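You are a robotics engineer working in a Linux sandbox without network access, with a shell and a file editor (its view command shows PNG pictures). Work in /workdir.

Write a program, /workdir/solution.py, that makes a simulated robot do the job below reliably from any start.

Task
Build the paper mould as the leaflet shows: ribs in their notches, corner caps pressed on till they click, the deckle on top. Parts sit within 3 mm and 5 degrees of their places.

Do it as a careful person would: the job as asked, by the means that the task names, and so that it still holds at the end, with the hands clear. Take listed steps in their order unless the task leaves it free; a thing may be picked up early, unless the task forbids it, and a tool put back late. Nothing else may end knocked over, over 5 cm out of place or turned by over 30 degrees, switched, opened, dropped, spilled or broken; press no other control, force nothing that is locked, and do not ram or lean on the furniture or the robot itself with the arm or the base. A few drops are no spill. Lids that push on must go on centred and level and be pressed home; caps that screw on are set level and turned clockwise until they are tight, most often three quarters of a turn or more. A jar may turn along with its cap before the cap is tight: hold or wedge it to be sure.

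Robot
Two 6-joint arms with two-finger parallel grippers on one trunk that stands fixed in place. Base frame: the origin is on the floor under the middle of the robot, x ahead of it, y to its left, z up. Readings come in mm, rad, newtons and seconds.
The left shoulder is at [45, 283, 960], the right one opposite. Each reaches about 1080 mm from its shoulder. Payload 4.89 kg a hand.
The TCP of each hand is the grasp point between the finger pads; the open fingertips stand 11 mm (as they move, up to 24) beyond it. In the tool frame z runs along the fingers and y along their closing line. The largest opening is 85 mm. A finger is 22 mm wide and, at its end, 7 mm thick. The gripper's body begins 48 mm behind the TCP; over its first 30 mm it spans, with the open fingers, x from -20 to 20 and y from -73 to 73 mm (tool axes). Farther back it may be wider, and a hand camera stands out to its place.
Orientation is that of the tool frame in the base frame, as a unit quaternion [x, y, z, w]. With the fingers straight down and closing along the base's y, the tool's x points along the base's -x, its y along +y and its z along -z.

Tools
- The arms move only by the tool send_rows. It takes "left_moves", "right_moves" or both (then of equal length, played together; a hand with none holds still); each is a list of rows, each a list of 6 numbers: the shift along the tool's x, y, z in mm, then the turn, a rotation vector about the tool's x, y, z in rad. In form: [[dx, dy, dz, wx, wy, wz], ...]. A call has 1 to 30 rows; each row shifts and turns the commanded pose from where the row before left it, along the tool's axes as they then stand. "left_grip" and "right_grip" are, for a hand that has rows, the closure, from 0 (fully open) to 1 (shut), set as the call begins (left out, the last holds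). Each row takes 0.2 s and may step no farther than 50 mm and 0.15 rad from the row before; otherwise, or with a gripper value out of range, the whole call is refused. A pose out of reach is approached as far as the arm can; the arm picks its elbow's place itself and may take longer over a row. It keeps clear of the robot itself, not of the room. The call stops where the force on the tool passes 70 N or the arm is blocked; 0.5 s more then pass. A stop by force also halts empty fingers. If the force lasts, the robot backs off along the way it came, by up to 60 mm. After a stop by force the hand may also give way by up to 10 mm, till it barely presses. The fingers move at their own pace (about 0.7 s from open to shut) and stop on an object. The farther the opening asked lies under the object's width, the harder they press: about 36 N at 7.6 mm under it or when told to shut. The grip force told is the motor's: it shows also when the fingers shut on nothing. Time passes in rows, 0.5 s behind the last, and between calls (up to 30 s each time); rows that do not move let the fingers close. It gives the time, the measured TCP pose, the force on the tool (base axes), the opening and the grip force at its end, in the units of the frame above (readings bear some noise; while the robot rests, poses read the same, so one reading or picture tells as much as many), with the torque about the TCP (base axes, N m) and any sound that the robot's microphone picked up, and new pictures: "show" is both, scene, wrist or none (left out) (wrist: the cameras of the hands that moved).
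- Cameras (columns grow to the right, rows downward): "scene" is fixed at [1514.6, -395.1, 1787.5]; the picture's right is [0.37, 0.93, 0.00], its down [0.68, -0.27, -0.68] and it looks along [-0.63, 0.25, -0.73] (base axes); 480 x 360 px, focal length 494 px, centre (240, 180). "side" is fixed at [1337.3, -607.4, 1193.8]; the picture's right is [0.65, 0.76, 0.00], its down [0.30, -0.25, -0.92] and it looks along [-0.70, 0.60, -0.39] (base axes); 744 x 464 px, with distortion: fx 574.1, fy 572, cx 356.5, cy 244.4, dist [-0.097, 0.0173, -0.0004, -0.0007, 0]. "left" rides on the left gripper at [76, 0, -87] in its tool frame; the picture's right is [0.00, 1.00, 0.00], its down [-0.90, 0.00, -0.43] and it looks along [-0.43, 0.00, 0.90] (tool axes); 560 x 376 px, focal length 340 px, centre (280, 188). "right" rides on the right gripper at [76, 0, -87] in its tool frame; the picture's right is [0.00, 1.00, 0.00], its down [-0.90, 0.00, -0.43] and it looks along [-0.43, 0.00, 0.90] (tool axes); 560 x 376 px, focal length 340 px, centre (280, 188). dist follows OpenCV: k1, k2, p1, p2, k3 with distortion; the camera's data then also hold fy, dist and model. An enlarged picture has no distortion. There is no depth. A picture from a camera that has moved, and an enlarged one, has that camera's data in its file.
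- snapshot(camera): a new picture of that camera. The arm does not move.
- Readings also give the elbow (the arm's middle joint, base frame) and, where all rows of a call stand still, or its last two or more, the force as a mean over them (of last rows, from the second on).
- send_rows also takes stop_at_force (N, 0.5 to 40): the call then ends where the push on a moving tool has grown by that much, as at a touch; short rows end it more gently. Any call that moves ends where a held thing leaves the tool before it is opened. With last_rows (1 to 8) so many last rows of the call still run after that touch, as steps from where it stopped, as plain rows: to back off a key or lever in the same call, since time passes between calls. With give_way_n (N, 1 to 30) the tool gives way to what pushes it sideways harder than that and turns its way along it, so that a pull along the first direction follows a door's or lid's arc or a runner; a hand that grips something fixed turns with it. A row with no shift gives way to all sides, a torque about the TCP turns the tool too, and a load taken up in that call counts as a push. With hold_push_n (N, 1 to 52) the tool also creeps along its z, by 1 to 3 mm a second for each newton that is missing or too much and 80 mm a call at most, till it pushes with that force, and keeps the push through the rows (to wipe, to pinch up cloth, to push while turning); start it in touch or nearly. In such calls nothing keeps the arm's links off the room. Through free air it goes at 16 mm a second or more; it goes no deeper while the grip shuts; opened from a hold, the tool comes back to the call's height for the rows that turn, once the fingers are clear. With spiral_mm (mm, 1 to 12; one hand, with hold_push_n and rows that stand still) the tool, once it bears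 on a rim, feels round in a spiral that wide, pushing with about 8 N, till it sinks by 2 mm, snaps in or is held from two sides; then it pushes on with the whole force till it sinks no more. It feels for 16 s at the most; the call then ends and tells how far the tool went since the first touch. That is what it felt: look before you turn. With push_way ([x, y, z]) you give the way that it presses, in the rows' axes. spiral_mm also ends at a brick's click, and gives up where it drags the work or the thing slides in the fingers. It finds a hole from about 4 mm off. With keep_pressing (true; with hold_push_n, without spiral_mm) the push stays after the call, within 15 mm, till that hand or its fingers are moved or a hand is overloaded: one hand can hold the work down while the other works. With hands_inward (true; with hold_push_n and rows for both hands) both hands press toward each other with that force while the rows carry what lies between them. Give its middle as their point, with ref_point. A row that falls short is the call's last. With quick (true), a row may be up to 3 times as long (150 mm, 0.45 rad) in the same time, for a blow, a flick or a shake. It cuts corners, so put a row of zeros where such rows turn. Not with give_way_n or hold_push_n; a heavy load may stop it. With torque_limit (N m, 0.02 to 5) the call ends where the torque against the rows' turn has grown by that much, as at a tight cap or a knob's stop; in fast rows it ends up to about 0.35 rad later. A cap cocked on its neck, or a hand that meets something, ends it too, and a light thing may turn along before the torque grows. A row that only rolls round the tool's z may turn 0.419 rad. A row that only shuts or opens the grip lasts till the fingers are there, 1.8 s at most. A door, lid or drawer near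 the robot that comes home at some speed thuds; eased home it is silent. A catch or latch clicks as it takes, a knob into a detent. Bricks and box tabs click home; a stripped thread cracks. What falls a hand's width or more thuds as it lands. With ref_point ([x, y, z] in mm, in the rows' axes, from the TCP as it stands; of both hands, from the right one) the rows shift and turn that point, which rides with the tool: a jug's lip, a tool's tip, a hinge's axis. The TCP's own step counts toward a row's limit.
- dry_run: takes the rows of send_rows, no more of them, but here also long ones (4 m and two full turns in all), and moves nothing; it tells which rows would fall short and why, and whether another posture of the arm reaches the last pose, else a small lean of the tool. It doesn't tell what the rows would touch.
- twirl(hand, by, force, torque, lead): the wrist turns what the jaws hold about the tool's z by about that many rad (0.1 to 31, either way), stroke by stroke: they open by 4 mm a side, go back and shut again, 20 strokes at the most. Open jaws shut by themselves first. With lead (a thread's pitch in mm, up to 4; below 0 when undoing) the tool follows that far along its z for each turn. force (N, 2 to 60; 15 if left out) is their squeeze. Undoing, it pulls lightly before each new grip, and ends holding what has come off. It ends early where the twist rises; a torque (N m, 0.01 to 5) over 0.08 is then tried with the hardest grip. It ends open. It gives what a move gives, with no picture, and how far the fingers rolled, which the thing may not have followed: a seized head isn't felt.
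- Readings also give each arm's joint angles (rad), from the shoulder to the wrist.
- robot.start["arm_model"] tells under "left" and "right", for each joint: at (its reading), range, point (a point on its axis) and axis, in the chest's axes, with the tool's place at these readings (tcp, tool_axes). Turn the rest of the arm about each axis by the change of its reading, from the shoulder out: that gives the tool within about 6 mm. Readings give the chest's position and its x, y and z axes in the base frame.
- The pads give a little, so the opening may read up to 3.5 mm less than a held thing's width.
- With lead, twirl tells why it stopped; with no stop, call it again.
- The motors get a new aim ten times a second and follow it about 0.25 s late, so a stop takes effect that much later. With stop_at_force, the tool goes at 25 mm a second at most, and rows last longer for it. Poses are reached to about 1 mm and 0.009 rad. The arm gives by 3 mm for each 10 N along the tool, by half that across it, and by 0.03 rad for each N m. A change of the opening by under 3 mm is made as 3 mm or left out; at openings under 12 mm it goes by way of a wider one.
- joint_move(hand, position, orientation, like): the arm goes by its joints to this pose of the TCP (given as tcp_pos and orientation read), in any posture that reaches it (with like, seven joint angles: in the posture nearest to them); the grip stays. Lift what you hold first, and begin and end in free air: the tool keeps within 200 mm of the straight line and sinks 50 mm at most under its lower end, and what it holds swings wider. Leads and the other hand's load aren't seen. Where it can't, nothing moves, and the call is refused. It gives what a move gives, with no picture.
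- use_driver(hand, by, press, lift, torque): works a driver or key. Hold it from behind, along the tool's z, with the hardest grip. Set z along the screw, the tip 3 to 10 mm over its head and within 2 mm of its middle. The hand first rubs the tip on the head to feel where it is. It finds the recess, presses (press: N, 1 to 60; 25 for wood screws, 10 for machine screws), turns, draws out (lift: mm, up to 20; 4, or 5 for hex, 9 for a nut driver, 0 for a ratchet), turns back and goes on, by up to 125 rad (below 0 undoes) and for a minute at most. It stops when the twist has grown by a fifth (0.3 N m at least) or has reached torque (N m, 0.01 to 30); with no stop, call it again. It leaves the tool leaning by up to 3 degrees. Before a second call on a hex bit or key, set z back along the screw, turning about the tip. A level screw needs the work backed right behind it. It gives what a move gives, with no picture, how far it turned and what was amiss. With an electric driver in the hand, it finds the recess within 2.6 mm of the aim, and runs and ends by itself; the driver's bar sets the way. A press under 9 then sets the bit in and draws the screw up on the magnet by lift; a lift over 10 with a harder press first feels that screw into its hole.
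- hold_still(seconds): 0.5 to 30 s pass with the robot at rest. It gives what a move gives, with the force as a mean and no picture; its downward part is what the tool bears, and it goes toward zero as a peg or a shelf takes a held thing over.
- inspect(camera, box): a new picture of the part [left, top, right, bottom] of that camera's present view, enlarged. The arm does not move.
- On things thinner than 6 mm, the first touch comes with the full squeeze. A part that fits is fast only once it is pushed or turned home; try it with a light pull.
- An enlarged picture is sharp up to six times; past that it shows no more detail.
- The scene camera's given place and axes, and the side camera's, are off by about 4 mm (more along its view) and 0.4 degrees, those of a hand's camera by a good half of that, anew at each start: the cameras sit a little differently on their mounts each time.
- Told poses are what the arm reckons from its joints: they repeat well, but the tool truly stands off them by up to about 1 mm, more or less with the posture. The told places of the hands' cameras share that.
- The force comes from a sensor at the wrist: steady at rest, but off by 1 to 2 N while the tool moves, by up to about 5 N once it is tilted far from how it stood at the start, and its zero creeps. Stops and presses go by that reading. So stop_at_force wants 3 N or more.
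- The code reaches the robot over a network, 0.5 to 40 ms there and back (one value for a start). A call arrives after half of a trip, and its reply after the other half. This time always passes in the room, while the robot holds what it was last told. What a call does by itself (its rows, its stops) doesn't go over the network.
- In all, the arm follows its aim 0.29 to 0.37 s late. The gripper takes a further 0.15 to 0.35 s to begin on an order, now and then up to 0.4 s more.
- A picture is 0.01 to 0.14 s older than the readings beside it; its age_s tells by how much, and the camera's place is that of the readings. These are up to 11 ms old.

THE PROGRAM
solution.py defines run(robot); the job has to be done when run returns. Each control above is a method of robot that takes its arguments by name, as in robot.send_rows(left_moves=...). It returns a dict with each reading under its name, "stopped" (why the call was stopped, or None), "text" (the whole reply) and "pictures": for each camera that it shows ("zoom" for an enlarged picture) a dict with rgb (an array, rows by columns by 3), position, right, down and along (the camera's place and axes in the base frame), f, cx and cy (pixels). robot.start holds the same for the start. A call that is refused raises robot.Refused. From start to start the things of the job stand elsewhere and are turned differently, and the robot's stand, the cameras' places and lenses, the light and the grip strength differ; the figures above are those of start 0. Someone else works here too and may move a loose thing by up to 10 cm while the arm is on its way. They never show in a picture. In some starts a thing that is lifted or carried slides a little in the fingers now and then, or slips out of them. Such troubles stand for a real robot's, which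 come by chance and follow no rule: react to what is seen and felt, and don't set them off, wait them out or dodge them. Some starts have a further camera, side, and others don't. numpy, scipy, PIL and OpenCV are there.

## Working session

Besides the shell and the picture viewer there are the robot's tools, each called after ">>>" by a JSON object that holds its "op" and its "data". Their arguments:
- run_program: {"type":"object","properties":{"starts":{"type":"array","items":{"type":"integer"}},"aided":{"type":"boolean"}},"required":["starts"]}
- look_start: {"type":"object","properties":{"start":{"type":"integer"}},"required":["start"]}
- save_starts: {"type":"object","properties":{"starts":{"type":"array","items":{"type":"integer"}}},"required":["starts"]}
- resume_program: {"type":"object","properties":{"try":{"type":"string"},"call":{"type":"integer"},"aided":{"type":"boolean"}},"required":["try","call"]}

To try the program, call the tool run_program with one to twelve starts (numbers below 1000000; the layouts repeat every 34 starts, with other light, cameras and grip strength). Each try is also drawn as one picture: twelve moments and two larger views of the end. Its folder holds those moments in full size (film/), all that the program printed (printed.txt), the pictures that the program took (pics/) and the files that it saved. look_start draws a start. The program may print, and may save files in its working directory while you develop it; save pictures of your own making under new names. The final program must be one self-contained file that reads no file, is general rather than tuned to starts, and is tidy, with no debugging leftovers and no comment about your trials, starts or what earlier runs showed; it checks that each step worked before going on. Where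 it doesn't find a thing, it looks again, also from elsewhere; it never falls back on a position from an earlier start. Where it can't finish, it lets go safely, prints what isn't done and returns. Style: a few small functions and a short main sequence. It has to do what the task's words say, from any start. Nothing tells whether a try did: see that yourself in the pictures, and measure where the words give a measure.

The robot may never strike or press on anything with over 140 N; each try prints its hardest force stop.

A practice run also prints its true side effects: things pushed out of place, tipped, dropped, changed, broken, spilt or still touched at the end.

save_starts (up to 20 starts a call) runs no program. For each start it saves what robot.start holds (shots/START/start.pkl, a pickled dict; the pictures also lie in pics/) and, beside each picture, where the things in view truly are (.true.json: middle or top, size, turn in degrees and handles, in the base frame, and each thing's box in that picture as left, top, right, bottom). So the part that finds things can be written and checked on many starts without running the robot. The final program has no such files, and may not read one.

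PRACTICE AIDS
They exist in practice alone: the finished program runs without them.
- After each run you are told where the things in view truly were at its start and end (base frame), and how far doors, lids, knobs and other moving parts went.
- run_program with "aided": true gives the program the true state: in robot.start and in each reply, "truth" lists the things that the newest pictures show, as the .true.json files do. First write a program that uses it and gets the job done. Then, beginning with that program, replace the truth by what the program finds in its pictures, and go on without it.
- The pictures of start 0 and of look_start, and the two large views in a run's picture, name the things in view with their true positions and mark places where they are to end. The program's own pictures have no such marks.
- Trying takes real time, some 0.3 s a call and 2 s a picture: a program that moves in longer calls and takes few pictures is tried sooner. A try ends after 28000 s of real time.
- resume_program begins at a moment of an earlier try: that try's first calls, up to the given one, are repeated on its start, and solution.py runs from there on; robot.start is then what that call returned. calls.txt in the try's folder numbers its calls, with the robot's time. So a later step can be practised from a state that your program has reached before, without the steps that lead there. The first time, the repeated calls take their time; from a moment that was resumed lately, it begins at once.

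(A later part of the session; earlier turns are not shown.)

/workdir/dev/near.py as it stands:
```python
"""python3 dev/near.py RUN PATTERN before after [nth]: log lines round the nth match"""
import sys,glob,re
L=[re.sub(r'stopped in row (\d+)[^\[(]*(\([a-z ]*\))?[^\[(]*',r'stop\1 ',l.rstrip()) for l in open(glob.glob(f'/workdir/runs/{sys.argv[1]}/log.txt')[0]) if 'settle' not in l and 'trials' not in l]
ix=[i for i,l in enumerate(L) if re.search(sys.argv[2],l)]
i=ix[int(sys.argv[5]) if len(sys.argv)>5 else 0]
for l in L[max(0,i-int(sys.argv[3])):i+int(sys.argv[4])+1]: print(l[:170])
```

```bash
cd /workdir; python3 dev/near.py 031_start163 'STEP.*screen' 0 60 | cut -c1-230 | head -170
```

```text
#253 STEP screen
#253 screen hold (P[116.   0.  14.][180.   0.  -0.] P[-116.    0.   14.][180.   0. 180.])
#259 refit <screen [353.6 108.  755.9] 2.2> 0.66 v259
#260 refit <screen [353.  108.1 756.2] 2.3> 0.60 v260
#263 carry 176.08 [ 2.3 -0.5  2.1] [-3.8  0.3  1.2] 770.00 771.10
#263 carry 176.08 [ 2.3 -0.5  2.1] [-3.8  0.3  1.2] 770.00 771.10
#267 TROUBLE the hands have no hold on the screen
#268 put back P[458.3 111.  832.9][-180.     0.1    2.3] 85.20 v268
#272 put back P[244.9 104.9 835.1][-179.8   -0.2 -178.1] 85.20 v272
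#280   single <side rail [648.6 139.3 742.3] 180.0> 0.94 (0.94 0.52 0.53)
#280   single <side rail [649.1   1.3 742.3] 0.1> 0.98 (0.98 0.50 0.57)
#280 frame 0.86 [-0.07 -0.00 -0.23|1 1 0.0] (v278 v279 v280)
#288 loose (<deckle [946.2 108.2 739.2] -6.2> <cap [497.6 184.1 739.6] -0.0> <cap [321.6 -15.6 739.8] -0.0> <cap [ 464.6 -110.8  739.6] 0.0> <cap [798.2  69.9 738.9] -0.1
#288 STEP screen
#288 screen hold (P[-116.    0.   14.][180.   0. 180.] P[116.  -0.  14.][180.   0.  -0.])
#293 refit <screen [372.9 109.5 756. ] 1.4> 0.68 v293
#294 refit <screen [373.7 109.6 755.9] 1.1> 0.54 v294
#297 carry 209.48 [-14.6  -0.9   0.6] [13.6 -0.4 -0.1] 769.40 771.60
#298 carry 209.47 [-14.4  -0.6  -1.6] [14.3  0.6 -0.9] 802.60 805.00
#299 carry 209.64 [-14.2   0.1  -1.2] [12.4  0.4 -0.1] 802.50 806.30
#300 carry 209.53 [-14.1  -1.3  -1.2] [13.3  0.5 -0.2] 802.70 806.20
#301 carry 209.95 [-13.8  -0.6  -1.3] [13.3 -0.3 -0.5] 801.70 806.70
#302 carry 209.57 [-14.7  -0.4  -1.1] [13.9 -0.2  0.1] 801.40 807.20
#305 screen P[647.5  70.2 789.2][-0.3 -0.6 -0.3] 0.99 (v303 v304 v305)
#305 frame 0.77 [0.39 -1.90 -0.09|-1 -0 -0.1] (v303 v304 v305)
#308 screen P[648.3  70.1 791.6][ 0.1 -1.1  0.1] 0.92 (v306 v307 v308)
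#308 frame 0.76 [0.32 -0.44 0.47|-0 3 0.3] (v306 v307 v308)
#308 holes [  2.08  -2.4  -24.55   1.22  -2.4  -23.88   1.27  -2.12 -28.74   1.27  -2.12 -29.08]
#309 carry 209.80 [-15.7   0.2  -0.6] [14.6 -0.4  0.2] 796.00 795.80
#312 screen P[648.9  68.3 781.2][0.  0.6 0.1] 0.96 (v310 v311 v312)
#312 frame 0.88 [-0.45 0.39 -0.41|0 -2 -0.2] (v310 v311 v312)
#315 screen P[649.9  67.9 783.2][ 0.1  0.5 -0. ] 0.95 (v313 v314 v315)
#315 frame 0.83 [0.67 -0.63 0.36|0 2 0.8] (v313 v314 v315)
#315 holes [  0.18   0.03 -18.19   0.16   0.03 -18.21  -0.01   0.03 -17.95  -0.36   0.03 -18.24]
#316 carry 210.00 [-15.9   0.2   7.4] [14.5 -0.9  6. ] 789.20 789.20
#316 threaded 18.15 13.80
#317 carry 209.60 [-15.7  -0.3  -0.9] [15.8 -0.5 -0.7] 795.50 794.40
#320 screen P[648.5  68.  780.4][-0.4  1.  -0.4] 0.98 (v318 v319 v320)
#320 frame 0.79 [-0.56 0.56 -0.43|-0 -2 -1.5] (v318 v319 v320)
#323 screen P[649.4  67.9 782.4][ 0.1  0.7 -0. ] 0.94 (v321 v322 v323)
#323 frame 0.81 [0.29 -0.26 0.12|0 2 1.2] (v321 v322 v323)
#323 holes [  1.04  -0.37 -18.52   0.14  -0.36 -17.56   0.18   0.31 -17.06  -0.12   0.31 -17.24]
#324 carry 209.80 [-14.1   0.    2.2] [15.5 -0.2  2.6] 787.70 787.80
#324 threaded 17.59 6.40
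#325 carry 209.81 [-13.6  -0.9  -1.4] [13.5  0.3 -1.2] 795.30 796.00
#328 screen P[648.7  67.9 781.4][ 0.4  0.6 -0.2] 0.99 (v326 v327 v328)
#328 frame 0.91 [-0.18 -0.06 -0.18|-0 -2 -0.3] (v326 v327 v328)
#331 screen P[649.7  67.7 783.6][0.7 0.3 0.4] 0.94 (v329 v330 v331)
#331 frame 0.81 [0.63 -1.05 0.50|0 2 0.2] (v329 v330 v331)
#331 holes [  0.85  -0.35 -17.91   0.27  -0.35 -18.79  -0.05  -1.25 -17.78   0.56  -1.23 -19.54]
#332 carry 209.81 [-13.1  -0.5  -1.1] [12.7 -0.1 -0.8] 795.10 795.40
#335 screen P[649.3  66.9 781.1][-0.2  0.6 -0.3] 0.99 (v333 v334 v335)
#335 frame 0.84 [-0.60 0.86 -0.45|-0 -2 -0.9] (v333 v334 v335)
#338 screen P[650.2  67.  783.3][0.2 0.5 0.2] 0.94 (v336 v337 v338)
#338 frame 0.86 [0.60 -0.82 0.51|0 3 1.4] (v336 v337 v338)
#338 holes [  0.43   0.2  -18.29  -0.46   0.2  -17.86  -0.42  -0.27 -17.84  -0.14  -0.27 -18.29]
#339 carry 209.81 [-15.3   0.1   6.4] [14.2 -0.5  6.9] 788.40 789.00
#339 threaded 18.07 15.20
#340 carry 209.80 [-14.   -0.5  -1.2] [14.4  0.3 -0.3] 794.70 795.20
#343 screen P[648.4  67.2 780.9][-0.2  0.8 -0.2] 0.98 (v341 v342 v343)
#343 frame 0.88 [-0.77 1.00 -0.43|-0 -2 -1.5] (v341 v342 v343)
```

```bash
cd /workdir; grep -n -E 'holes|threaded|TROUBLE|STEP|frame [0-9.]+ .*\(v[0-9]+ v[0-9]+ v[0-9]+\)$' runs/031_start163/log.txt | awk -F: '$1>0' | grep -E 'holes|threaded|TROUBLE|STEP' | cut -c1-200 | sed -n '8,140p'
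```

```text
163:#229 STEP rib 4
189:#253 STEP screen
195:#267 TROUBLE the hands have no hold on the screen
203:#288 STEP screen
217:#308 holes [  2.08  -2.4  -24.55   1.22  -2.4  -23.88   1.27  -2.12 -28.74   1.27  -2.12 -29.08]
223:#315 holes [  0.18   0.03 -18.19   0.16   0.03 -18.21  -0.01   0.03 -17.95  -0.36   0.03 -18.24]
225:#316 threaded 18.15 13.80
231:#323 holes [  1.04  -0.37 -18.52   0.14  -0.36 -17.56   0.18   0.31 -17.06  -0.12   0.31 -17.24]
233:#324 threaded 17.59 6.40
239:#331 holes [  0.85  -0.35 -17.91   0.27  -0.35 -18.79  -0.05  -1.25 -17.78   0.56  -1.23 -19.54]
245:#338 holes [  0.43   0.2  -18.29  -0.46   0.2  -17.86  -0.42  -0.27 -17.84  -0.14  -0.27 -18.29]
247:#339 threaded 18.07 15.20
253:#346 holes [  0.94   0.23 -18.3    0.31   0.24 -17.77   0.27  -0.25 -17.89   0.41  -0.25 -17.97]
255:#347 threaded 17.98 14.10
261:#354 holes [  0.21   0.22 -18.93  -0.66   0.22 -18.4   -0.65  -0.25 -17.29  -0.43  -0.25 -17.82]
263:#355 threaded 18.11 15.70
269:#362 holes [  1.08   0.34 -18.04   0.22   0.35 -17.47   0.49   0.08 -17.5    0.36   0.08 -17.74]
271:#363 threaded 17.69 12.10
277:#370 holes [  0.16   0.3  -19.39  -0.63   0.31 -18.7   -0.43  -0.04 -17.84  -0.5   -0.04 -17.96]
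279:#371 threaded 18.47 10.80
285:#378 holes [  0.93  -0.48 -17.41  -0.38  -0.47 -17.23   0.09  -0.22 -17.66  -0.1   -0.22 -18.43]
287:#379 threaded 17.68 11.40
293:#386 holes [  0.69  -0.13 -19.04  -0.26  -0.13 -18.61  -0.15  -0.5  -17.9    0.09  -0.5  -18.6 ]
295:#387 threaded 18.54 10.20
301:#394 holes [  0.59  -0.5  -18.33  -0.41  -0.49 -18.03  -0.38  -0.62 -18.47   0.03  -0.61 -19.17]
303:#395 threaded 18.50 11.10
312:#406 TROUBLE the screen does not go on to the pins
320:#427 STEP screen
334:#447 holes [  0.48  -1.99 -24.9    0.59  -1.99 -25.4    0.09  -1.86 -27.11   0.13  -1.86 -26.97]
340:#454 holes [  0.92  -0.67 -18.93  -0.04  -0.67 -18.06   0.03   0.04 -17.86  -0.24   0.04 -17.85]
346:#461 holes [  0.04  -0.09 -18.11  -0.4   -0.09 -17.62  -0.53  -0.05 -18.    -0.37  -0.05 -18.35]
348:#462 threaded 18.02 3.60
354:#469 holes [  0.89  -0.79 -17.28   0.1   -0.78 -18.83  -0.09  -0.54 -16.41   0.71  -0.52 -18.62]
360:#476 holes [  0.01  -0.09 -17.55  -0.66  -0.09 -17.37  -0.98   0.04 -18.34  -0.04   0.05 -18.73]
362:#477 threaded 18.00 8.00
368:#484 holes [  0.55  -0.4  -18.79   0.17  -0.4  -18.5   -0.3   -0.57 -18.43   0.95  -0.56 -18.57]
370:#485 threaded 18.57 6.30
376:#492 holes [  0.43  -0.08 -18.49  -0.38  -0.08 -18.78  -0.26   0.3  -17.85   0.57   0.31 -18.96]
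378:#493 threaded 18.52 10.30
384:#500 holes [  0.94  -0.09 -18.88   0.35  -0.09 -18.09  -0.04   0.5  -17.71   1.17   0.51 -17.17]
386:#501 threaded 17.96 10.10
392:#508 holes [  0.35   0.01 -18.46  -0.2    0.01 -18.16  -0.72   0.22 -18.27   0.51   0.23 -18.36]
394:#509 threaded 18.31 12.50
400:#516 holes [  0.36  -0.12 -18.18  -0.34  -0.11 -17.64  -0.61   0.48 -18.15   0.24   0.49 -18.29]
402:#517 threaded 18.07 9.40
408:#524 holes [  0.16  -0.5  -17.25  -0.46  -0.5  -16.79  -0.94  -0.47 -18.01   0.14  -0.47 -18.09]
410:#525 threaded 17.54 8.30
416:#532 holes [  0.46   0.02 -18.33  -0.17   0.02 -18.38  -0.45  -0.17 -17.62   0.69  -0.16 -18.41]
418:#533 threaded 18.19 11.70
427:#544 TROUBLE the screen does not go on to the pins
435:#565 STEP screen
449:#585 holes [  0.7   -2.24 -24.58  -0.49  -2.23 -23.35  -0.47  -0.56 -27.89  -0.53  -0.56 -27.92]
455:#592 holes [  0.16  -0.36 -18.9    0.28  -0.36 -18.27  -0.34  -0.35 -16.98   0.12  -0.35 -17.61]
457:#593 threaded 17.94 7.90
463:#600 holes [  0.42   0.09 -17.39   0.54   0.09 -17.42  -0.07   0.01 -18.41   0.65   0.02 -19.58]
465:#601 threaded 18.20 9.80
471:#608 holes [  0.07  -1.03 -18.66  -0.59  -1.03 -18.16  -0.28   0.16 -17.47  -0.2    0.16 -18.16]
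477:#615 holes [ -0.46   0.46 -19.16  -0.08   0.47 -18.07  -0.99   0.19 -18.18   0.06   0.2  -18.08]
479:#616 threaded 18.37 12.10
485:#623 holes [  0.18  -0.25 -16.92   0.61  -0.25 -17.33  -0.35  -0.04 -17.01   0.6   -0.03 -18.49]
487:#624 threaded 17.44 9.40
493:#631 holes [  0.26  -1.18 -17.51  -0.14  -1.18 -17.01   0.09  -0.3  -17.96   0.65  -0.3  -18.59]
495:#632 threaded 17.77 8.00
501:#639 holes [  0.44  -0.2  -18.97   0.31  -0.2  -18.6   -0.26   0.14 -17.82   0.59   0.15 -18.49]
503:#640 threaded 18.47 8.70
509:#647 holes [  0.1   -0.21 -17.87   0.58  -0.21 -17.43  -0.77  -0.53 -17.73   1.02  -0.52 -18.26]
511:#648 threaded 17.82 8.80
517:#655 holes [  0.75  -0.15 -18.64   0.49  -0.15 -18.18   0.11   0.64 -17.74   0.81   0.65 -18.19]
519:#656 threaded 18.19 11.10
525:#663 holes [ -0.09  -1.02 -17.71  -0.44  -1.02 -17.08  -0.84  -0.31 -18.35   0.08  -0.3  -18.65]
527:#664 threaded 17.95 11.10
533:#671 holes [  0.22   0.68 -18.42   0.91   0.68 -17.91  -0.42   0.08 -18.77   1.27   0.1  -19.08]
535:#672 threaded 18.55 11.80
544:#683 TROUBLE the screen does not go on to the pins
552:#704 STEP screen
566:#724 holes [  0.68  -1.15 -24.91  -0.63  -1.13 -23.72   0.04   1.42 -27.45  -0.39   1.42 -27.28]
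572:#731 holes [  0.04  -0.85 -18.41  -0.05  -0.85 -18.08  -0.45   0.07 -17.43  -0.21   0.08 -18.09]
578:#738 holes [  0.23  -0.11 -17.73   0.72  -0.11 -17.41  -0.25  -0.03 -17.72   0.59  -0.02 -18.31]
580:#739 threaded 17.79 4.00
586:#746 holes [  0.32  -0.11 -19.15   0.24  -0.11 -18.79  -0.17   0.35 -17.4    0.46   0.35 -18.02]
588:#747 threaded 18.34 2.20
593:#757 STEP cap 1
628:#794 STEP cap 2
657:#828 STEP cap 3
679:#856 STEP cap 4
701:#884 STEP deckle
711:#904 TROUBLE injected drop
716:#920 STEP deckle
737:#961 TROUBLE injected drop
742:#977 STEP deckle
755:#1005 TROUBLE the left arm did not get to [554.  71. 850.]: stopped in row 6 (left hand): the held thing left the tool; the commanded pose is now the measured one
760:#1021 STEP deckle
771:#1044 TROUBLE injected drop
786:#1088 STEP deckle
807:#1129 TROUBLE injected drop
819:#1165 STEP deckle
```

```bash
cd /workdir; cat src/d_bench.py; sed -n 1,80p src/a_geom.py
```

```text
# ---------------------------------------------------------------- the bench and what lies on it

KIT = ["side rail"] * 2 + ["end rail"] * 2 + ["rib"] * 4 + ["screen"] + ["cap"] * 4 + ["deckle"]
TABLE_HEIGHT, LEAFLET_HEIGHT, LEAFLET_SLOPE = 740.0, 265.0, 1.1
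LEAFLET_BOXES = box(-225, 225, 0, 300, -150, 2)[None]
CALIBRATION_VIEWS = [(-1.9, 0, 230), (0, 0, 230), (1.9, 0, 230), (1.57, 0.45, 190), (0, 0.45, 190), (0, -0.1, 160)]


class Bench:
    """The robot and what it knows: mat, leaflet, free ground, loose parts and parts in place."""

    def __init__(self, robot):
        self.robot, self.table, self.heard = robot, TABLE_HEIGHT, []
        self.arms = [Arm(self, side) for side in ("left", "right")]
        self.mat = self.leaflet = self.plan = self.ground = self.at_hand = None
        self.loose, self.built, self.setbacks, self.dice = [], {}, 0, np.random.default_rng(0)

    @property
    def parts(self):
        return self.loose + list(self.built.values())

    @property
    def site(self):
        """The ground that the frame will cover."""
        return Thing("screen", self.mat.pose)

    @property
    def loose_screen(self):
        return next((part for part in self.loose if part.kind == "screen"), None)

    def nearest_arm(self, point):
        return min(self.arms, key=lambda arm: np.linalg.norm(arm.base - point))

    def send(self, paths, **options):
        """Plays lists of poses on one or both arms; gives the reason if the call was stopped."""
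        reply = self.robot.send_rows(**{arm.side + "_moves": arm.rows(p) for arm, p in paths.items()}, **options)
        for arm in self.arms:
            arm.read(reply)
        stopped = reply["stopped"] or ("out of reach" if "out of reach" in reply["text"] else None)
        for arm, poses in paths.items():
            arm.aim = arm.pose if stopped else poses[-1]
        self.heard.append(str(reply.get("heard")))
        return stopped

    def clicked(self):
        return "snap" in "".join(self.heard)

    def whim(self, count):
        """Random extra costs that grow with the step's setbacks, so that a failed choice is not just repeated."""
        return (self.dice.random(count) + self.dice.random()) * max(0, self.setbacks - 1) * 2

    def leaflet_gap(self, points):
        """Distance to the leaflet; till that is found, to the height of its top."""
        if self.leaflet is None:
            return points[..., 2] - self.table - LEAFLET_HEIGHT
        return box_distance(apply(np.linalg.inv(self.leaflet @ turned(x=LEAFLET_SLOPE)), points), LEAFLET_BOXES)

    def look_at(self, arm, point, distance, towards=UP):
        """A view of the point, in a list that is empty if the arm cannot get one."""
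        pose, cost = arm.outlook(point, distance, towards)
        if np.isinf(cost):
            return []
        arm.travel(pose)
        return [arm.view()]

    def sweep(self, xs, ys, distance):
        """Views down on a grid of table points: the first row by the left arm, the last by the right."""
        views = []
        for arm, y in zip((self.arms[0], self.arms[1]), ys):
            for x in xs:
                views += self.look_at(arm, np.array([x, y, self.table]), distance)
        return views

    def find_workplace(self):
        """Finds the mat and the leaflet from high above; gives the views."""
        for arm in self.arms:
            arm.rise(self.table + 370 - arm.aim[2, 3], 45.0)
        views = []
        for xs, ys in (((330, 560, 790, 1000), (170, -160)), ((440, 670, 900), (300, -30))):
            views += self.sweep(xs, ys, 460)
            for arm in self.arms:
                pixels = np.vstack([view.rgb.reshape(-1, 3)[::7] for view in views if view.arm is arm])
                arm.table_blue = np.median(pixels[warmth(pixels / 150) < np.percentile(warmth(pixels / 150), 12)], 0)
            plan, mat = Plan(views, (680, 100, self.table), (450, 420)), Thing("mat", None)
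            green, table = plan.field(is_mat), plan.field(is_table)
            score, x, y, yaw = plan.matches(outline_pattern(mat.shape.solid), mat.radius,
                                            green + 0.3 * plan.field(is_part), 1 - green, 1)[0]
            sheet = plan.matches(leaflet_pattern, 270, plan.field(is_paper), table, 1, 1.2)[0]
            DEBUG("workplace", score, x, y, yaw, sheet)
            if score > 0.35 and sheet[0] > 0.12:
                mat.pose = lying(x, y, self.table, yaw)
                self.mat, self.leaflet = mat, lying(*sheet[1:3], self.table, sheet[3])
                return views
        raise Trouble("the mat and the leaflet were not found")

    def calibrate_cameras(self, overview):
        """Looks at the mat from several ways, to learn its place and how the cameras truly sit."""
        views = []
        for arm in self.arms[::-1]:
            way = self.mat.place - arm.base
            for yaw, pitch, height in CALIBRATION_VIEWS:
                for back in (0, 60, 120):
                    pose = (lying(*self.mat.place - back * unit(way * [1, 1, 0]), np.arctan2(way[1], way[0]) + yaw)
                            @ shifted(z=height) @ FINGERS_DOWN @ turned(y=pitch))
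                    if arm.can_take([pose], 15)[0]:
                        arm.travel(pose)
                        views.append(arm.view())
                        break
        fitting = calibrate([self.mat], views + best_views(self.mat, overview, 4))
        DEBUG("calibration", fitting, self.mat.pose, [step_between(arm.told_mount, arm.mount) for arm in self.arms])
        if fitting < 0.4:
            raise Trouble("the cameras could not be set on the mat")
        self.mat.pose, self.table = levelled(self.mat.pose), self.mat.place[2]
        return views

    def search_views(self, near):
        """Ever further sets of views: round a point, if one is given, then of the whole table."""
        if near is not None:
            yield [view for x, y in ((-70, -60), (70, -60), (70, 60), (-70, 60))
                   for view in self.look_at(self.nearest_arm(near), np.r_[near[:2] + (x, y), self.table], 280)]
        for xs, ys, distance in (((-260, -20, 220, 400), (90, -150), 400), ((-330, -170, 0, 170, 330), (40, -200), 300),
                                 ((-250, -80, 90, 260), (160, -80), 300)):
            yield self.sweep(self.mat.place[0] + xs, self.mat.place[1] + ys, distance)

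    def find_missing_parts(self, views=(), near=None):
        """Looks for the parts whose places are not known, till all are found."""
        seen = []
        for more in itertools.chain([views], self.search_views(near)):
            seen += more
            if seen:
                plan = Plan(seen, (*self.mat.place[:2] + (40, 20), self.table + 8), (500, 340))
                self.loose += find_parts(self.missing(), plan, seen, self.parts, self.table)
                self.plan = self.plan or plan
            if not self.missing():
                break
        DEBUG("loose", self.loose, self.missing())

    def side_views(self, thing):
        """Slanting views of a thing from both its sides, with enlarged ones of a cap."""
        views = []
        for side in (-1, 1):
            towards = np.cos(0.5) * UP + side * np.sin(0.5) * levelled(thing.pose)[:3, 1]
            sight = thing.place + 8 * UP, 215 + thing.radius / 2, towards
            arm = min(self.arms, key=lambda arm: arm.outlook(*sight)[1] + 0.2 * arm.parked)
            for view in self.look_at(arm, *sight):
                views += [view, arm.view(sight[0], 3.0)] if thing.kind == "cap" else [view]
        return views

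    def find_lost_part(self, last):
        """Looks for a part that may have fallen, round where it last was: from above, then from its sides."""
        views, others = next(self.search_views(last.place)), self.parts + [self.mat]
        fitting, part = find_fallen(last, views, others, self.table) if views else (0, None)
        for doubt in (1.0, 0.75):
            if part and fitting <= doubt:
                views += self.side_views(part)
                fitting, part = find_fallen(part, views, others, self.table)
        DEBUG("lost", fitting, part and part.roll, part and part.pose, views)
        if fitting > 0.5:
            self.loose.append(part)

    def missing(self):
        kinds = list(KIT)
        for part in self.parts:
            kinds.remove(part.kind)
        return kinds

    def map_ground(self):
        """Notes, for each cell of the plan, how far the bare table reaches round it."""
        bare = self.plan.field(is_table) > 0.5
        for thing in self.parts + [self.mat]:
            off = thing.plan_distance(self.plan.points)
            if thing.kind != "screen":
                bare |= off < 7
        bare = cv2.morphologyEx(np.uint8(bare), cv2.MORPH_CLOSE, np.ones((3, 3), np.uint8))
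        self.ground = Plan.CELL * cv2.distanceTransform(np.pad(bare, 1), cv2.DIST_L2, 3)[1:-1, 1:-1]

    def room_at(self, points):
        cells = np.rint((points[..., :2] - self.plan.points[0, 0, :2]) / Plan.CELL).astype(int)
        cells = np.clip(cells, 0, np.array(self.ground.shape[::-1]) - 1)
        return self.ground[cells[..., 1], cells[..., 0]]

    def label_contrast(self, rail):
        """How much more brass the middle of the rail's outer face looks than the rest of it."""
        label = apply(rail.pose, [[x, -11.8, z] for x in range(-22, 23, 2) for z in range(6, 17, 2)])
        wood = apply(rail.pose, [[s * x, -11.2, z] for s in (-1, 1) for x in range(34, 60, 2) for z in range(6, 17, 2)])
        for lean, arm in itertools.product((0.7, 0.45), sorted(self.arms, key=lambda a: np.linalg.norm(a.base - rail.place))):
            towards = np.cos(lean) * UP - np.sin(lean) * rail.pose[:3, 1]
            for view in self.look_at(arm, rail.place + 11 * UP, 240, towards):
                search([rail], [view], self.parts, 3.0)
                fit([rail], [view], self.parts, LYING_SPREAD)
                view, shades = arm.view(rail.place + 11 * UP, 2.5), []
                for points in (label, wood):
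                    shown = view.shows(points, [part for part in self.parts if part is not rail])
                    if shown.mean() > 0.3 and unit(rail.place - view.camera[:3, 3]) @ rail.pose[:3, 1] > 0.25:
                        red, green, blue = (view.colours(view.project(points[shown]))[:, 0] / arm.table_blue).T
                        shades.append(np.median((green - blue) / (red + green + blue + 0.05)))
                DEBUG("label", shades, view)
                if len(shades) == 2:
                    return shades[0] - shades[1]
        return None

    def labelled_rail(self):
        rails = [part for part in self.loose if part.kind == "side rail"]
        contrasts = [self.label_contrast(rail) for rail in rails]
        known = [c for c in contrasts if c is not None]
        if not known:
            raise Trouble("the side rails' outer faces could not be seen")
        return rails[int(np.argmax([0.06 if c is None else c for c in contrasts]))]
"""Builds the paper mould: two side rails, two end rails, four ribs, screen, four caps, deckle.

All parts are found with the hand cameras. Before a part is set down, it and its seat are measured
in the same pictures, so that the errors of arm and camera cancel. Units: mm, rad, N.
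"""
import copy
import itertools
from functools import lru_cache, partial

import cv2
import numpy as np
from scipy.spatial.transform import Rotation

UP = np.array([0.0, 0.0, 1.0])


class Trouble(Exception):
    """A step did not work out."""


# ---------------------------------------------------------------- poses (4 x 4 matrices)

def shifted(x=0.0, y=0.0, z=0.0):
    pose = np.eye(4)
    pose[:3, 3] = x, y, z
    return pose


def turned(x=0.0, y=0.0, z=0.0):
    pose = np.eye(4)
    pose[:3, :3] = Rotation.from_rotvec([x, y, z]).as_matrix()
    return pose


def stepped(step):
    """The pose of a shift and a rotation vector."""
    return shifted(*step[:3]) @ turned(*step[3:])


def step_between(a, b):
    """The shift and rotation vector, in a's axes, that lead from a to b."""
    d = np.linalg.inv(a) @ b
    return np.r_[d[:3, 3], Rotation.from_matrix(d[:3, :3]).as_rotvec()]


def lying(x, y, z, yaw):
    return shifted(x, y, z) @ turned(z=yaw)


def raised(pose, height):
    return shifted(z=height) @ pose


def yaw_of(pose):
    return np.arctan2(pose[1, 0], pose[0, 0])


def levelled(pose):
    return lying(*pose[:3, 3], yaw_of(pose))


def apply(pose, points):
    """The points as moved by the pose, or by each of several poses."""
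    moved = np.asarray(points, float) @ np.swapaxes(pose[..., :3, :3], -1, -2)
    return moved + (pose[:3, 3] if pose.ndim == 2 else pose[:, None, :3, 3])


def unit(v):
    return v / np.maximum(np.linalg.norm(v, axis=-1, keepdims=True), 1e-9)


FINGERS_DOWN = turned(y=np.pi)


# ---------------------------------------------------------------- shapes of the parts

def box(x0, x1, y0, y1, z0, z1):
    return np.array([[x0, y0, z0], [x1, y1, z1]], float)
```

```bash
cd /workdir; cat dev/wrap.py; cat src/e_handle.py | sed -n 1,330p
```

```text
# ======== dev wrapper
import pickle, traceback, time
np.set_printoptions(precision=2, suppress=True, linewidth=220)
_D = {"bench": None, "n": 0, "rec": None, "dump": []}
def _fmt(a):
    if isinstance(a, Thing): return f"<{a.kind}{"~"*a.roll} {a.place.round(1)} {np.degrees(yaw_of(a.pose)):.1f}>"
    if isinstance(a, View): return f"v{a.id}"
    if isinstance(a, np.ndarray) and a.shape == (4, 4): return f"P{a[:3,3].round(1)}{Rotation.from_matrix(a[:3,:3]).as_euler('xyz',degrees=True).round(1)}"
    if isinstance(a, np.ndarray) and a.shape == (6,): return f"[{a[0]:.2f} {a[1]:.2f} {a[2]:.2f}|{a[3]*1e3:.0f} {a[4]*1e3:.0f} {a[5]*1e3:.1f}]"
    if isinstance(a, (list, tuple)): return "(" + " ".join(_fmt(x) for x in a) + ")"
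    if isinstance(a, (float, np.floating)): return f"{a:.2f}"
    return str(a).replace("\n", " ")
_vinit = View.__init__
def _vi(self, picture, arm):
    _vinit(self, picture, arm)
    self.id = len(_D["rec"].log) - 1 if _D["rec"] else -1
View.__init__ = _vi
def DEBUG(tag, *args):
    if tag == "bench": _D["bench"] = args[0]; return
    b = _D["bench"]
    if tag == "trials": args = (args[0], " ".join(f"{t[0]:.2f}/{t[1]:.2f}" for t in args[1]))
    if tag == "built": args = args[1:]
    views = [v for a in args for v in (a if isinstance(a, list) else [a]) if isinstance(v, View)]
    if views and b:
        _D["dump"].append((tag, [(v.id, v.arm.side, v.tool, v.gap, v.arm.mount) for v in views], [(t.kind, t.pose, t.roll) for t in b.parts]))
    print(f"#{len(_D['rec'].log) - 1}", tag, *[_fmt(a) for a in args], file=_D["out"], flush=True)
class Recorder:
    def __init__(s, robot):
        s._r = robot; s.start = robot.start; s.Refused = robot.Refused; s.log = []; s.keep('start', {}, robot.start)
    def keep(s, n, kw, r):
        r = dict(r)
        r['pictures'] = {k: {**p, 'rgb': cv2.imencode('.png', np.asarray(p['rgb']))[1]} for k, p in (r.get('pictures') or {}).items()}
        s.log.append((n, kw, r))
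    def __getattr__(s, name):
        f = getattr(s._r, name)
        def call(**kw):
            r = f(**kw); s.keep(name, kw, r)
            if r.get("stopped") and "stop_at_force" not in kw: DEBUG("STOPPED", r["stopped"])
            for line in r["text"].split("\n"):
                if "sound" in line or "heard" in line: DEBUG("SOUND", line)
            return r
        return call
_run = run
def run(robot):
    _D["rec"] = Recorder(robot); _D["out"] = open("log.txt", "w"); t0 = time.time()
    try:
        _run(_D["rec"])
    except Exception:
        DEBUG("CRASH", traceback.format_exc()); print(traceback.format_exc()[-400:])
    DEBUG("end", _D["rec"].log[-1][2].get("t"), time.time() - t0, time.process_time())
    pickle.dump((_D["rec"].log, _D["dump"]), open("rec.pkl", "wb"))


# ---------------------------------------------------------------- picking up and setting down

LEAD = {"side rail": 8.0, "end rail": 28.0, "rib": 18.0, "cap": 22.0, "deckle": 22.0, "screen": 18.0}
TOLERANCE = {"side rail": (0.4, 0.5), "end rail": (0.5, 0.6), "rib": (0.7, 0.3), "cap": (0.35, 0.35), "deckle": (0.8, 1.0)}
APPROACH = [0, -4, -11, 0, 0, -0.03]
HELD_SPREAD = [3, 0.7, 0.7, 0.004, 0.02, 0.01]
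FRAME_SPREAD = [2, 2, 1.2, 0.003, 0.003, 0.015]
LEVEL_SPREAD = [1, 1, 0.001, 0.00001, 0.00001, 0.01]
FINGER_PLAY, LOOK_HEIGHT = 5.0, 65.0
MEETING_HEIGHT, STAND_OFF = 110.0, 100.0
SLANT_HOLD = (shifted(0, 3.5, 2) @ turned(x=-0.96) @ shifted(y=-11) @ turned(z=np.pi / 2) @ FINGERS_DOWN
              @ shifted(z=-fingertip_reach(0)))
ALMOST_UPRIGHT = turned(x=-0.2)
SPLAY = 0.055  # how far the tool strays away from the shoulder for each newton that it presses down


def grips(thing, plain):
    """Tool poses in the part's frame that take it, with their costs; plain ones are upright and central."""
    kind, tips = thing.kind, (7 if thing.height > 20 else 2.5, thing.height - 5)
    handles = {"cap": [(turned(z=k * np.pi / 6), 0) for k in ([3] if thing.roll else range(6))], "side rail": [(np.eye(4), 68)],
               "deckle": [(shifted(x=s * PIN_X) @ turned(z=np.pi / 2), 34) for s in (-1, 1)]
               + [(shifted(y=s * PIN_Y), 51) for s in (-1, 1)]}.get(kind, [(np.eye(4), 51)])
    pitches = (0,) if plain else (0, -0.25, 0.25, -0.5, 0.5)
    rolls = (0, -0.15, 0.15, -0.3, 0.3, -0.45, 0.45)[:1 if plain or kind != "rib" else 3 if thing.roll else 7]
    styles = [(0, pitch, roll) for pitch in pitches for roll in rolls] + [(1, 0, 0)]
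    poses, costs = [], []
    for (handle, length), flip, (shallow, pitch, roll) in itertools.product(handles, (0, np.pi), styles):
        height = tips[shallow] + 11 * abs(np.sin(pitch)) + 13 * abs(np.sin(roll))
        tool = (turned(z=flip) @ shifted(0, -(11 - height) * np.tan(roll), height) @ FINGERS_DOWN @ turned(x=roll)
                @ turned(y=pitch) @ shifted(z=-fingertip_reach(0)))
        for along in np.arange(-length, length + 1, 17):
            if not plain or abs(along) <= length / 2:
                poses.append(handle @ shifted(x=along) @ tool)
                costs.append(abs(along) / 20 + 3 * abs(pitch) + 12 * abs(roll) + 4 * shallow
                             + (kind == "deckle" and length > 40))
    return np.array(poses), np.array(costs)


def squared(holds):
    """The holds once the pads have turned a rib, taken aslant, flat against them."""
    holds = np.asarray(holds)
    roll = np.arctan2(holds[..., 2, 1], holds[..., 1, 1])
    roll = np.where(np.abs(holds[..., 1, 1]) > 0.6, (roll + np.pi / 2) % np.pi - np.pi / 2, 0)
    turns = np.array([shifted(z=11) @ turned(x=-r) @ shifted(z=-11) for r in np.ravel(roll)])
    return turns.reshape(holds.shape) @ holds


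def finger_room(poses, width, things):
    """For each tool pose, how far the fingers, opened round this width, stay from the things."""
    gap = width + 2 * FINGER_PLAY
    points = [[x, s * (gap / 2 + y), 24 - z] for s in (-1, 1) for x in (-11, -5, 0, 5, 11)
              for y, z in ((0, 0), (8, 0), (8, 5), (15, 7), (15, 16), (15, 25))]
    points = apply(poses, points)
    return np.min([thing.distance(points).min(1) for thing in things] + [np.full(len(poses), 99.0)], axis=0)


def grip_costs(bench, arm, thing, pose, holds):
    """What speaks against each of these holds of the thing lying at this pose."""
    tools = thing.at(pose).settled @ holds
    room = finger_room(tools, thing.width, [part for part in bench.parts if part is not thing])
    able = arm.can_take(tools, 6, thing.width + 2 * FINGER_PLAY) & arm.can_take(raised(tools, LOOK_HEIGHT), 6) & (room > -1.5)
    spare, roll, _ = arm.posture(tools)
    return np.where(able, np.maximum(5 - room, 0) ** 2 / 6 + 0.1 * np.abs(roll) + np.maximum(14 - spare, 0), np.inf)


def plan_move(bench, thing, pose, goals, plain):
    """The best arm, hold and index of the goal for taking the thing there from this pose, or None."""
    holds, costs = grips(thing, plain)
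    best, least, gripped = None, np.inf, squared(holds)
    for arm in bench.arms:
        start = costs + bench.whim(len(costs)) + grip_costs(bench, arm, thing, pose, holds) + 0.5 * arm.parked
        for index, goal in enumerate(goals if np.isfinite(start).any() else ()):
            total = start + grip_costs(bench, arm, thing, goal, gripped)
            total += 0.2 * abs(yaw_of(np.linalg.inv(pose) @ goal))
            if total.min() < least:
                best, least = (arm, holds[total.argmin()], index), total.min()
    return best


def refit(bench, thing, view):
    """Measures a loose part anew, near where it was last seen."""
    search([thing], [view], bench.parts, 4.0, (0, 1) if thing.kind == "cap" else (0, 1, 5))
    fitting = fit([thing], [view], bench.parts, LYING_SPREAD)
    DEBUG("refit", thing, fitting, view)
    if fitting < (0.35 if thing.kind == "screen" else 0.5):
        raise Trouble(f"the {thing.kind} is no longer where it was")


def check_hold(arm):
    if abs(arm.gap - arm.held.width) > 4:
        raise Trouble(f"the {arm.held.kind} is not in the fingers")


def measure_held(bench, arm, views):
    """Finds how the part sits in the fingers, also after it has slid in them."""
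    check_hold(arm)
    thing, pads, trials = arm.held, arm.pose @ shifted(z=11), []
    for reach, axes in ((0, ()), (2.5, (0, 1, 2)), (3, (0, 2, 4)), (8, (0, 2, 4))):
        thing.pose = arm.load
        if reach:
            search([thing], views[:1], [], reach, axes, pads)
        trials.append((fit([thing], views, bench.parts, HELD_SPREAD, (2, 1.5, 1, 0.6, 0.4), pads), thing.pose))
        if reach and max(trial[0] for trial in trials) > 0.7:
            break
    fitting, thing.pose = max(trials, key=lambda trial: trial[0])
    DEBUG("held", thing, [t[0] for t in trials], step_between(arm.load, thing.pose), views)
    if fitting < 0.4:
        raise Trouble(f"the {thing.kind} does not sit in the fingers")
    arm.grip = np.linalg.inv(thing.pose) @ arm.pose


def frame_middle(bench):
    return bench.built["labelled side rail"].pose @ shifted(y=PIN_Y)


def measure_frame(bench, views, extra=()):
    """Measures the parts in place anew, as one body."""
    if bench.built:
        built, middle = [*bench.built.values(), *extra], frame_middle(bench)
        level = lying(*middle[:2, 3], bench.table + MAT_THICKNESS + 1, yaw_of(middle))
        move_together(built, middle, step_between(middle, level))
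        search(built, views[:1], bench.parts, 3.0, pivot=level)
        fitting = fit(built, views, bench.parts, FRAME_SPREAD, (2, 1.5, 1, 0.6, 0.4), frame_middle(bench))
        DEBUG("frame", fitting, step_between(middle, frame_middle(bench)), views)
        if fitting < 0.35:
            raise Trouble("the frame is no longer where it was")


def measure_pin(bench, seat, views):
    """Measures the pin at this seat by itself, and shifts the frame to suit."""
    pin = Thing("pin", seat)
    fitting = fit([pin], views, [part for part in bench.loose if part.kind == "cap"], LEVEL_SPREAD)
    DEBUG("pin", fitting, step_between(seat, pin.pose))
    if fitting > 0.5:
        move_together(bench.built.values(), seat, step_between(seat, pin.pose) * [1, 1, 0, 0, 0, 0])


def grasp(bench, arm, thing, hold):
    arm.travel(raised(thing.settled @ hold, LOOK_HEIGHT))
    refit(bench, thing, arm.view())
    arm.catch_up()
    goal = thing.settled @ hold
    room = finger_room(goal[None], thing.width, [part for part in bench.parts if part is not thing])[0]
    arm.set_gap(thing.width + 2 * np.clip(room + FINGER_PLAY - 1, 2.5, FINGER_PLAY))
    arm.slide(raised(goal, 40))
    if arm.slide(goal, 5.0, stop_at_force=7):
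        raise Trouble(f"the fingers met something on the way to the {thing.kind}")
    arm.set_gap(0)
    off = step_between(goal, arm.pose)
    arm.held, arm.grip, arm.origin = thing, squared(hold) @ stepped(off * [1, 0, 1, 0, 1, 0]), goal
    DEBUG("gripped", thing, arm.gap, off)
    check_hold(arm)


def way_clear(thing, other, way, gap):
    """The shift along this way that leaves the gap, as seen from above, between the thing and the other."""
    shifts = np.arange(45)[:, None] * unit(way * [1, 1, 0])
    return next((s for s in shifts if other.plan_distance(thing.outline + s).min() >= gap), shifts[-1])


def pick(bench, arm, thing, hold):
    """Takes the part, draws it out from under the screen's edge if need be, and lifts it."""
    bench.at_hand, screen = thing, bench.loose_screen
    grasp(bench, arm, thing, hold)
    if screen and thing.place[2] < screen.place[2] - 10:
        out = way_clear(thing, screen, thing.place - screen.place, 3)
        if out.any():
            arm.slide(shifted(*out) @ arm.aim, 3.0)
    arm.rise(15, 8.0)
    check_hold(arm)


def let_go(arm):
    arm.set_gap(min(arm.gap + 2 * FINGER_PLAY, 85))
    if arm.held:
        arm.held.pose = arm.load
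    arm.held = None
    arm.rise(LOOK_HEIGHT, 12.0)
    arm.set_gap(85)


def put_back(arm):
    """Sets what the hand still holds down where it came from, and opens the hand."""
    DEBUG("put back", arm.pose, arm.gap, arm.view())
    if arm.held and arm.gap > 3:
        arm.travel(raised(arm.origin, 30), 25.0)
        arm.rise(-33, 1.5, stop_at_force=4)
    let_go(arm)


def lower(arm, goal, force=4):
    """Lowers the held part till it meets something; gives how far above the goal it then is."""
    depth = arm.load[2, 3] - goal[2, 3]
    arm.rise(-depth - 2.5 - force / 4, 1.5, stop_at_force=force)
    short = arm.load[2, 3] - goal[2, 3]
    DEBUG("lowered", short, arm.force, step_between(goal, arm.load))
    return short


def free_spots(bench, thing, obstacles):
    """Poses on the bare table or the mat where the thing could lie clear of these things; the best first."""
    main = bench.nearest_arm(bench.mat.place)
    places = bench.plan.points[::8, ::8].reshape(-1, 3) - [0, 0, 8]
    places = places[(bench.room_at(places) > 15) | (thing.kind == "deckle")]
    places = places[main.can_take([shifted(*p + 80 * UP) @ FINGERS_DOWN for p in places], 40)]
    yaws = yaw_of(thing.pose) + np.pi / 8 * np.arange(-3, 5) * (2 * bool(thing.roll) if thing.kind == "cap" else 1)
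    poses = np.array([turned(z=yaw) for yaw in np.unique(yaws)])[None].repeat(len(places), 0)
    poses[..., :3, 3] = places[:, None]
    poses = poses.reshape(-1, 4, 4)
    outline = thing.at(np.eye(4)).outline[::2]
    poses = poses[bench.room_at(apply(poses, outline)).min(1) > 12]
    points = apply(poses, outline)
    off_mat = bench.mat.plan_distance(points)
    poses[off_mat.max(1) < 0, 2, 3] += MAT_THICKNESS
    room = np.min([other.plan_distance(points).min(1) - 14 * (other.kind == "screen")
                   for other in obstacles if other is not thing], axis=0)
    turn = np.abs(np.cross(poses[:, :3, 0], thing.pose[:3, 0])[:, 2])
    cost = np.linalg.norm(poses[:, :3, 3] - thing.place, axis=1) + 40 * turn + 40 * np.maximum(24 - room, 0)
    usable = (room > 14) & ((off_mat.min(1) > 2) | (off_mat.max(1) < 0))
    return poses[usable][np.argsort(cost[usable])]


def handy_spots(bench, thing, obstacles):
    """The free spots from which the thing could later be taken to the mat."""
    on_mat = [bench.mat.pose @ shifted(z=30) @ turned(z=k * np.pi / 2) for k in range(4)]
    spots = free_spots(bench, thing, obstacles)[::3][:80]
    return (spot for spot in spots if plan_move(bench, thing, spot, on_mat, True))


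def lay_down(bench, arm, spot):
    thing = arm.held
    arm.travel(raised(spot @ arm.grip, 15), 30.0)
    measure_held(bench, arm, [arm.view()])
    if thing.leans:
        arm.slide(raised(spot @ arm.grip, 15), 5.0)
    lower(arm, spot)
    let_go(arm)
    thing.pose = lying(*thing.place[:2], spot[2, 3], yaw_of(thing.pose))
    refit(bench, thing, arm.view())


def set_aside(bench, thing, avoid=(), suits=lambda spot: True):
    """Lays a loose part on a free spot that suits, off the frame's ground or else these things; tells if it could."""
    for spot in filter(suits, handy_spots(bench, thing, [*(avoid or [bench.site]), *bench.parts])):
        move = plan_move(bench, thing, thing.pose, [spot], False)
        if move:
            arm, hold, _ = move
            DEBUG("aside", thing, spot, arm.side, hold)
            pick(bench, arm, thing, hold)
            lay_down(bench, arm, spot)
            return True
    return False


def make_room_for(bench, thing):
    """Takes the smaller parts off a spot that would then be free for this one; tells if it could."""
    small = [part for part in bench.loose if part.radius < thing.radius - 10]
    spots = handy_spots(bench, thing, [bench.site] + [part for part in bench.parts if part not in small])
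    choices = [(ground, [part for part in small if ground.plan_distance(part.outline).min() < 16])
               for ground in map(thing.at, itertools.islice(spots, 20))]
    for ground, blockers in sorted(choices, key=lambda choice: len(choice[1]))[:3]:
        DEBUG("make room", ground, blockers)
        if all(set_aside(bench, part, [bench.site, ground]) for part in blockers):
            return True
    return False


def cheapest_holds(bench, arm, thing, pose, count):
    holds, costs = grips(thing, False)
    costs = costs + bench.whim(len(costs)) + grip_costs(bench, arm, thing, pose, holds)
    return [holds[i] for i in np.argsort(costs)[:count] if np.isfinite(costs[i])]


def plan_hand_over(bench, bar, righted, change):
    """Giver and taker with their holds, the bar's pose in the air between them, and the taker's spot; or None."""
    half_way = turned(*-step_between(np.eye(4), change)[3:] / 2)
    places = sorted(itertools.product(range(400, 801, 80), range(-240, 81, 80)), key=lambda p: np.linalg.norm(p - bar.place[:2]))
    meetings = np.array([lying(x, y, bench.table + MEETING_HEIGHT, yaw + flip) @ half_way
                         for x, y in places for yaw in (0, -0.4, 0.4) for flip in (0, np.pi)])

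    def postures(arm, tools):
        able = (arm.sign * tools[:, 1, 2] < 0) & arm.can_take(tools, 20) & arm.can_take(tools @ shifted(z=-STAND_OFF), 20)
        return able, arm.posture(tools, bar.height + 2 * FINGER_PLAY)[2]

    for spot in itertools.islice(handy_spots(bench, righted, [bench.site] + bench.parts), 0, 40, 4):
        for giver, taker in itertools.permutations(sorted(bench.arms, key=lambda arm: arm.parked)):
            gives = [(hold, *postures(giver, meetings @ squared(hold))) for hold in cheapest_holds(bench, giver, bar, bar.pose, 30)]
            takes = [(hold, *postures(taker, meetings @ change @ hold)) for hold in cheapest_holds(bench, taker, righted, spot, 50)]
            for (give, can_give, balls), (take, can_take, others) in itertools.product(gives, takes):
                able = np.flatnonzero(can_give & can_take)
                able = able[distance_between(balls[able], others[able]) > 15]
                if len(able) and np.allclose(take, squared(take)):
                    return giver, give, taker, take, meetings[able[0]], spot
    return None


def hand_over(bench, bar):
    """Gives a fallen bar a quarter turn by passing it from one hand to the other; tells if it could."""
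    righted = Thing(bar.kind, levelled(bar.pose), 0 if bar.roll == 3 else bar.roll - 1)
    change = bar.shape.frame @ np.linalg.inv(righted.shape.frame)
    plan = plan_hand_over(bench, bar, righted, change)
    if not plan:
        return False
    giver, give, taker, take, meeting, spot = plan
    DEBUG("hand over", bar, giver.side, give, take, meeting, spot)
    pick(bench, giver, bar, give)
    giver.travel(meeting @ giver.grip, 30.0)
    taker.travel(meeting @ change @ take @ shifted(z=-STAND_OFF), together=True)
    taker.set_gap(righted.width + 2 * FINGER_PLAY + 4)
    leaver = taker
    try:
        measure_held(bench, giver, [giver.view()])
        goal = giver.load @ change @ take
        if taker.slide(goal @ shifted(z=-35)) or taker.slide(goal, 4.0, stop_at_force=7):
            raise Trouble(f"the fingers met something on the way to the {bar.kind}")
        taker.set_gap(0)
        DEBUG("taken", taker.gap, taker.force, giver.force, step_between(goal, taker.pose), taker.view())
        if abs(taker.gap - righted.width) > 4:
            raise Trouble(f"the second hand got no hold of the {bar.kind}")
        bar.roll, giver.held, leaver = righted.roll, None, giver
        taker.held, taker.grip, taker.origin = bar, take, spot @ take
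    finally:
        leaver.set_gap(leaver.gap + 2 * FINGER_PLAY)
        leaver.slide(leaver.aim @ shifted(z=-STAND_OFF), 10.0)
        leaver.set_gap(85)
        leaver.park()
    lay_down(bench, taker, spot)
    return True
```

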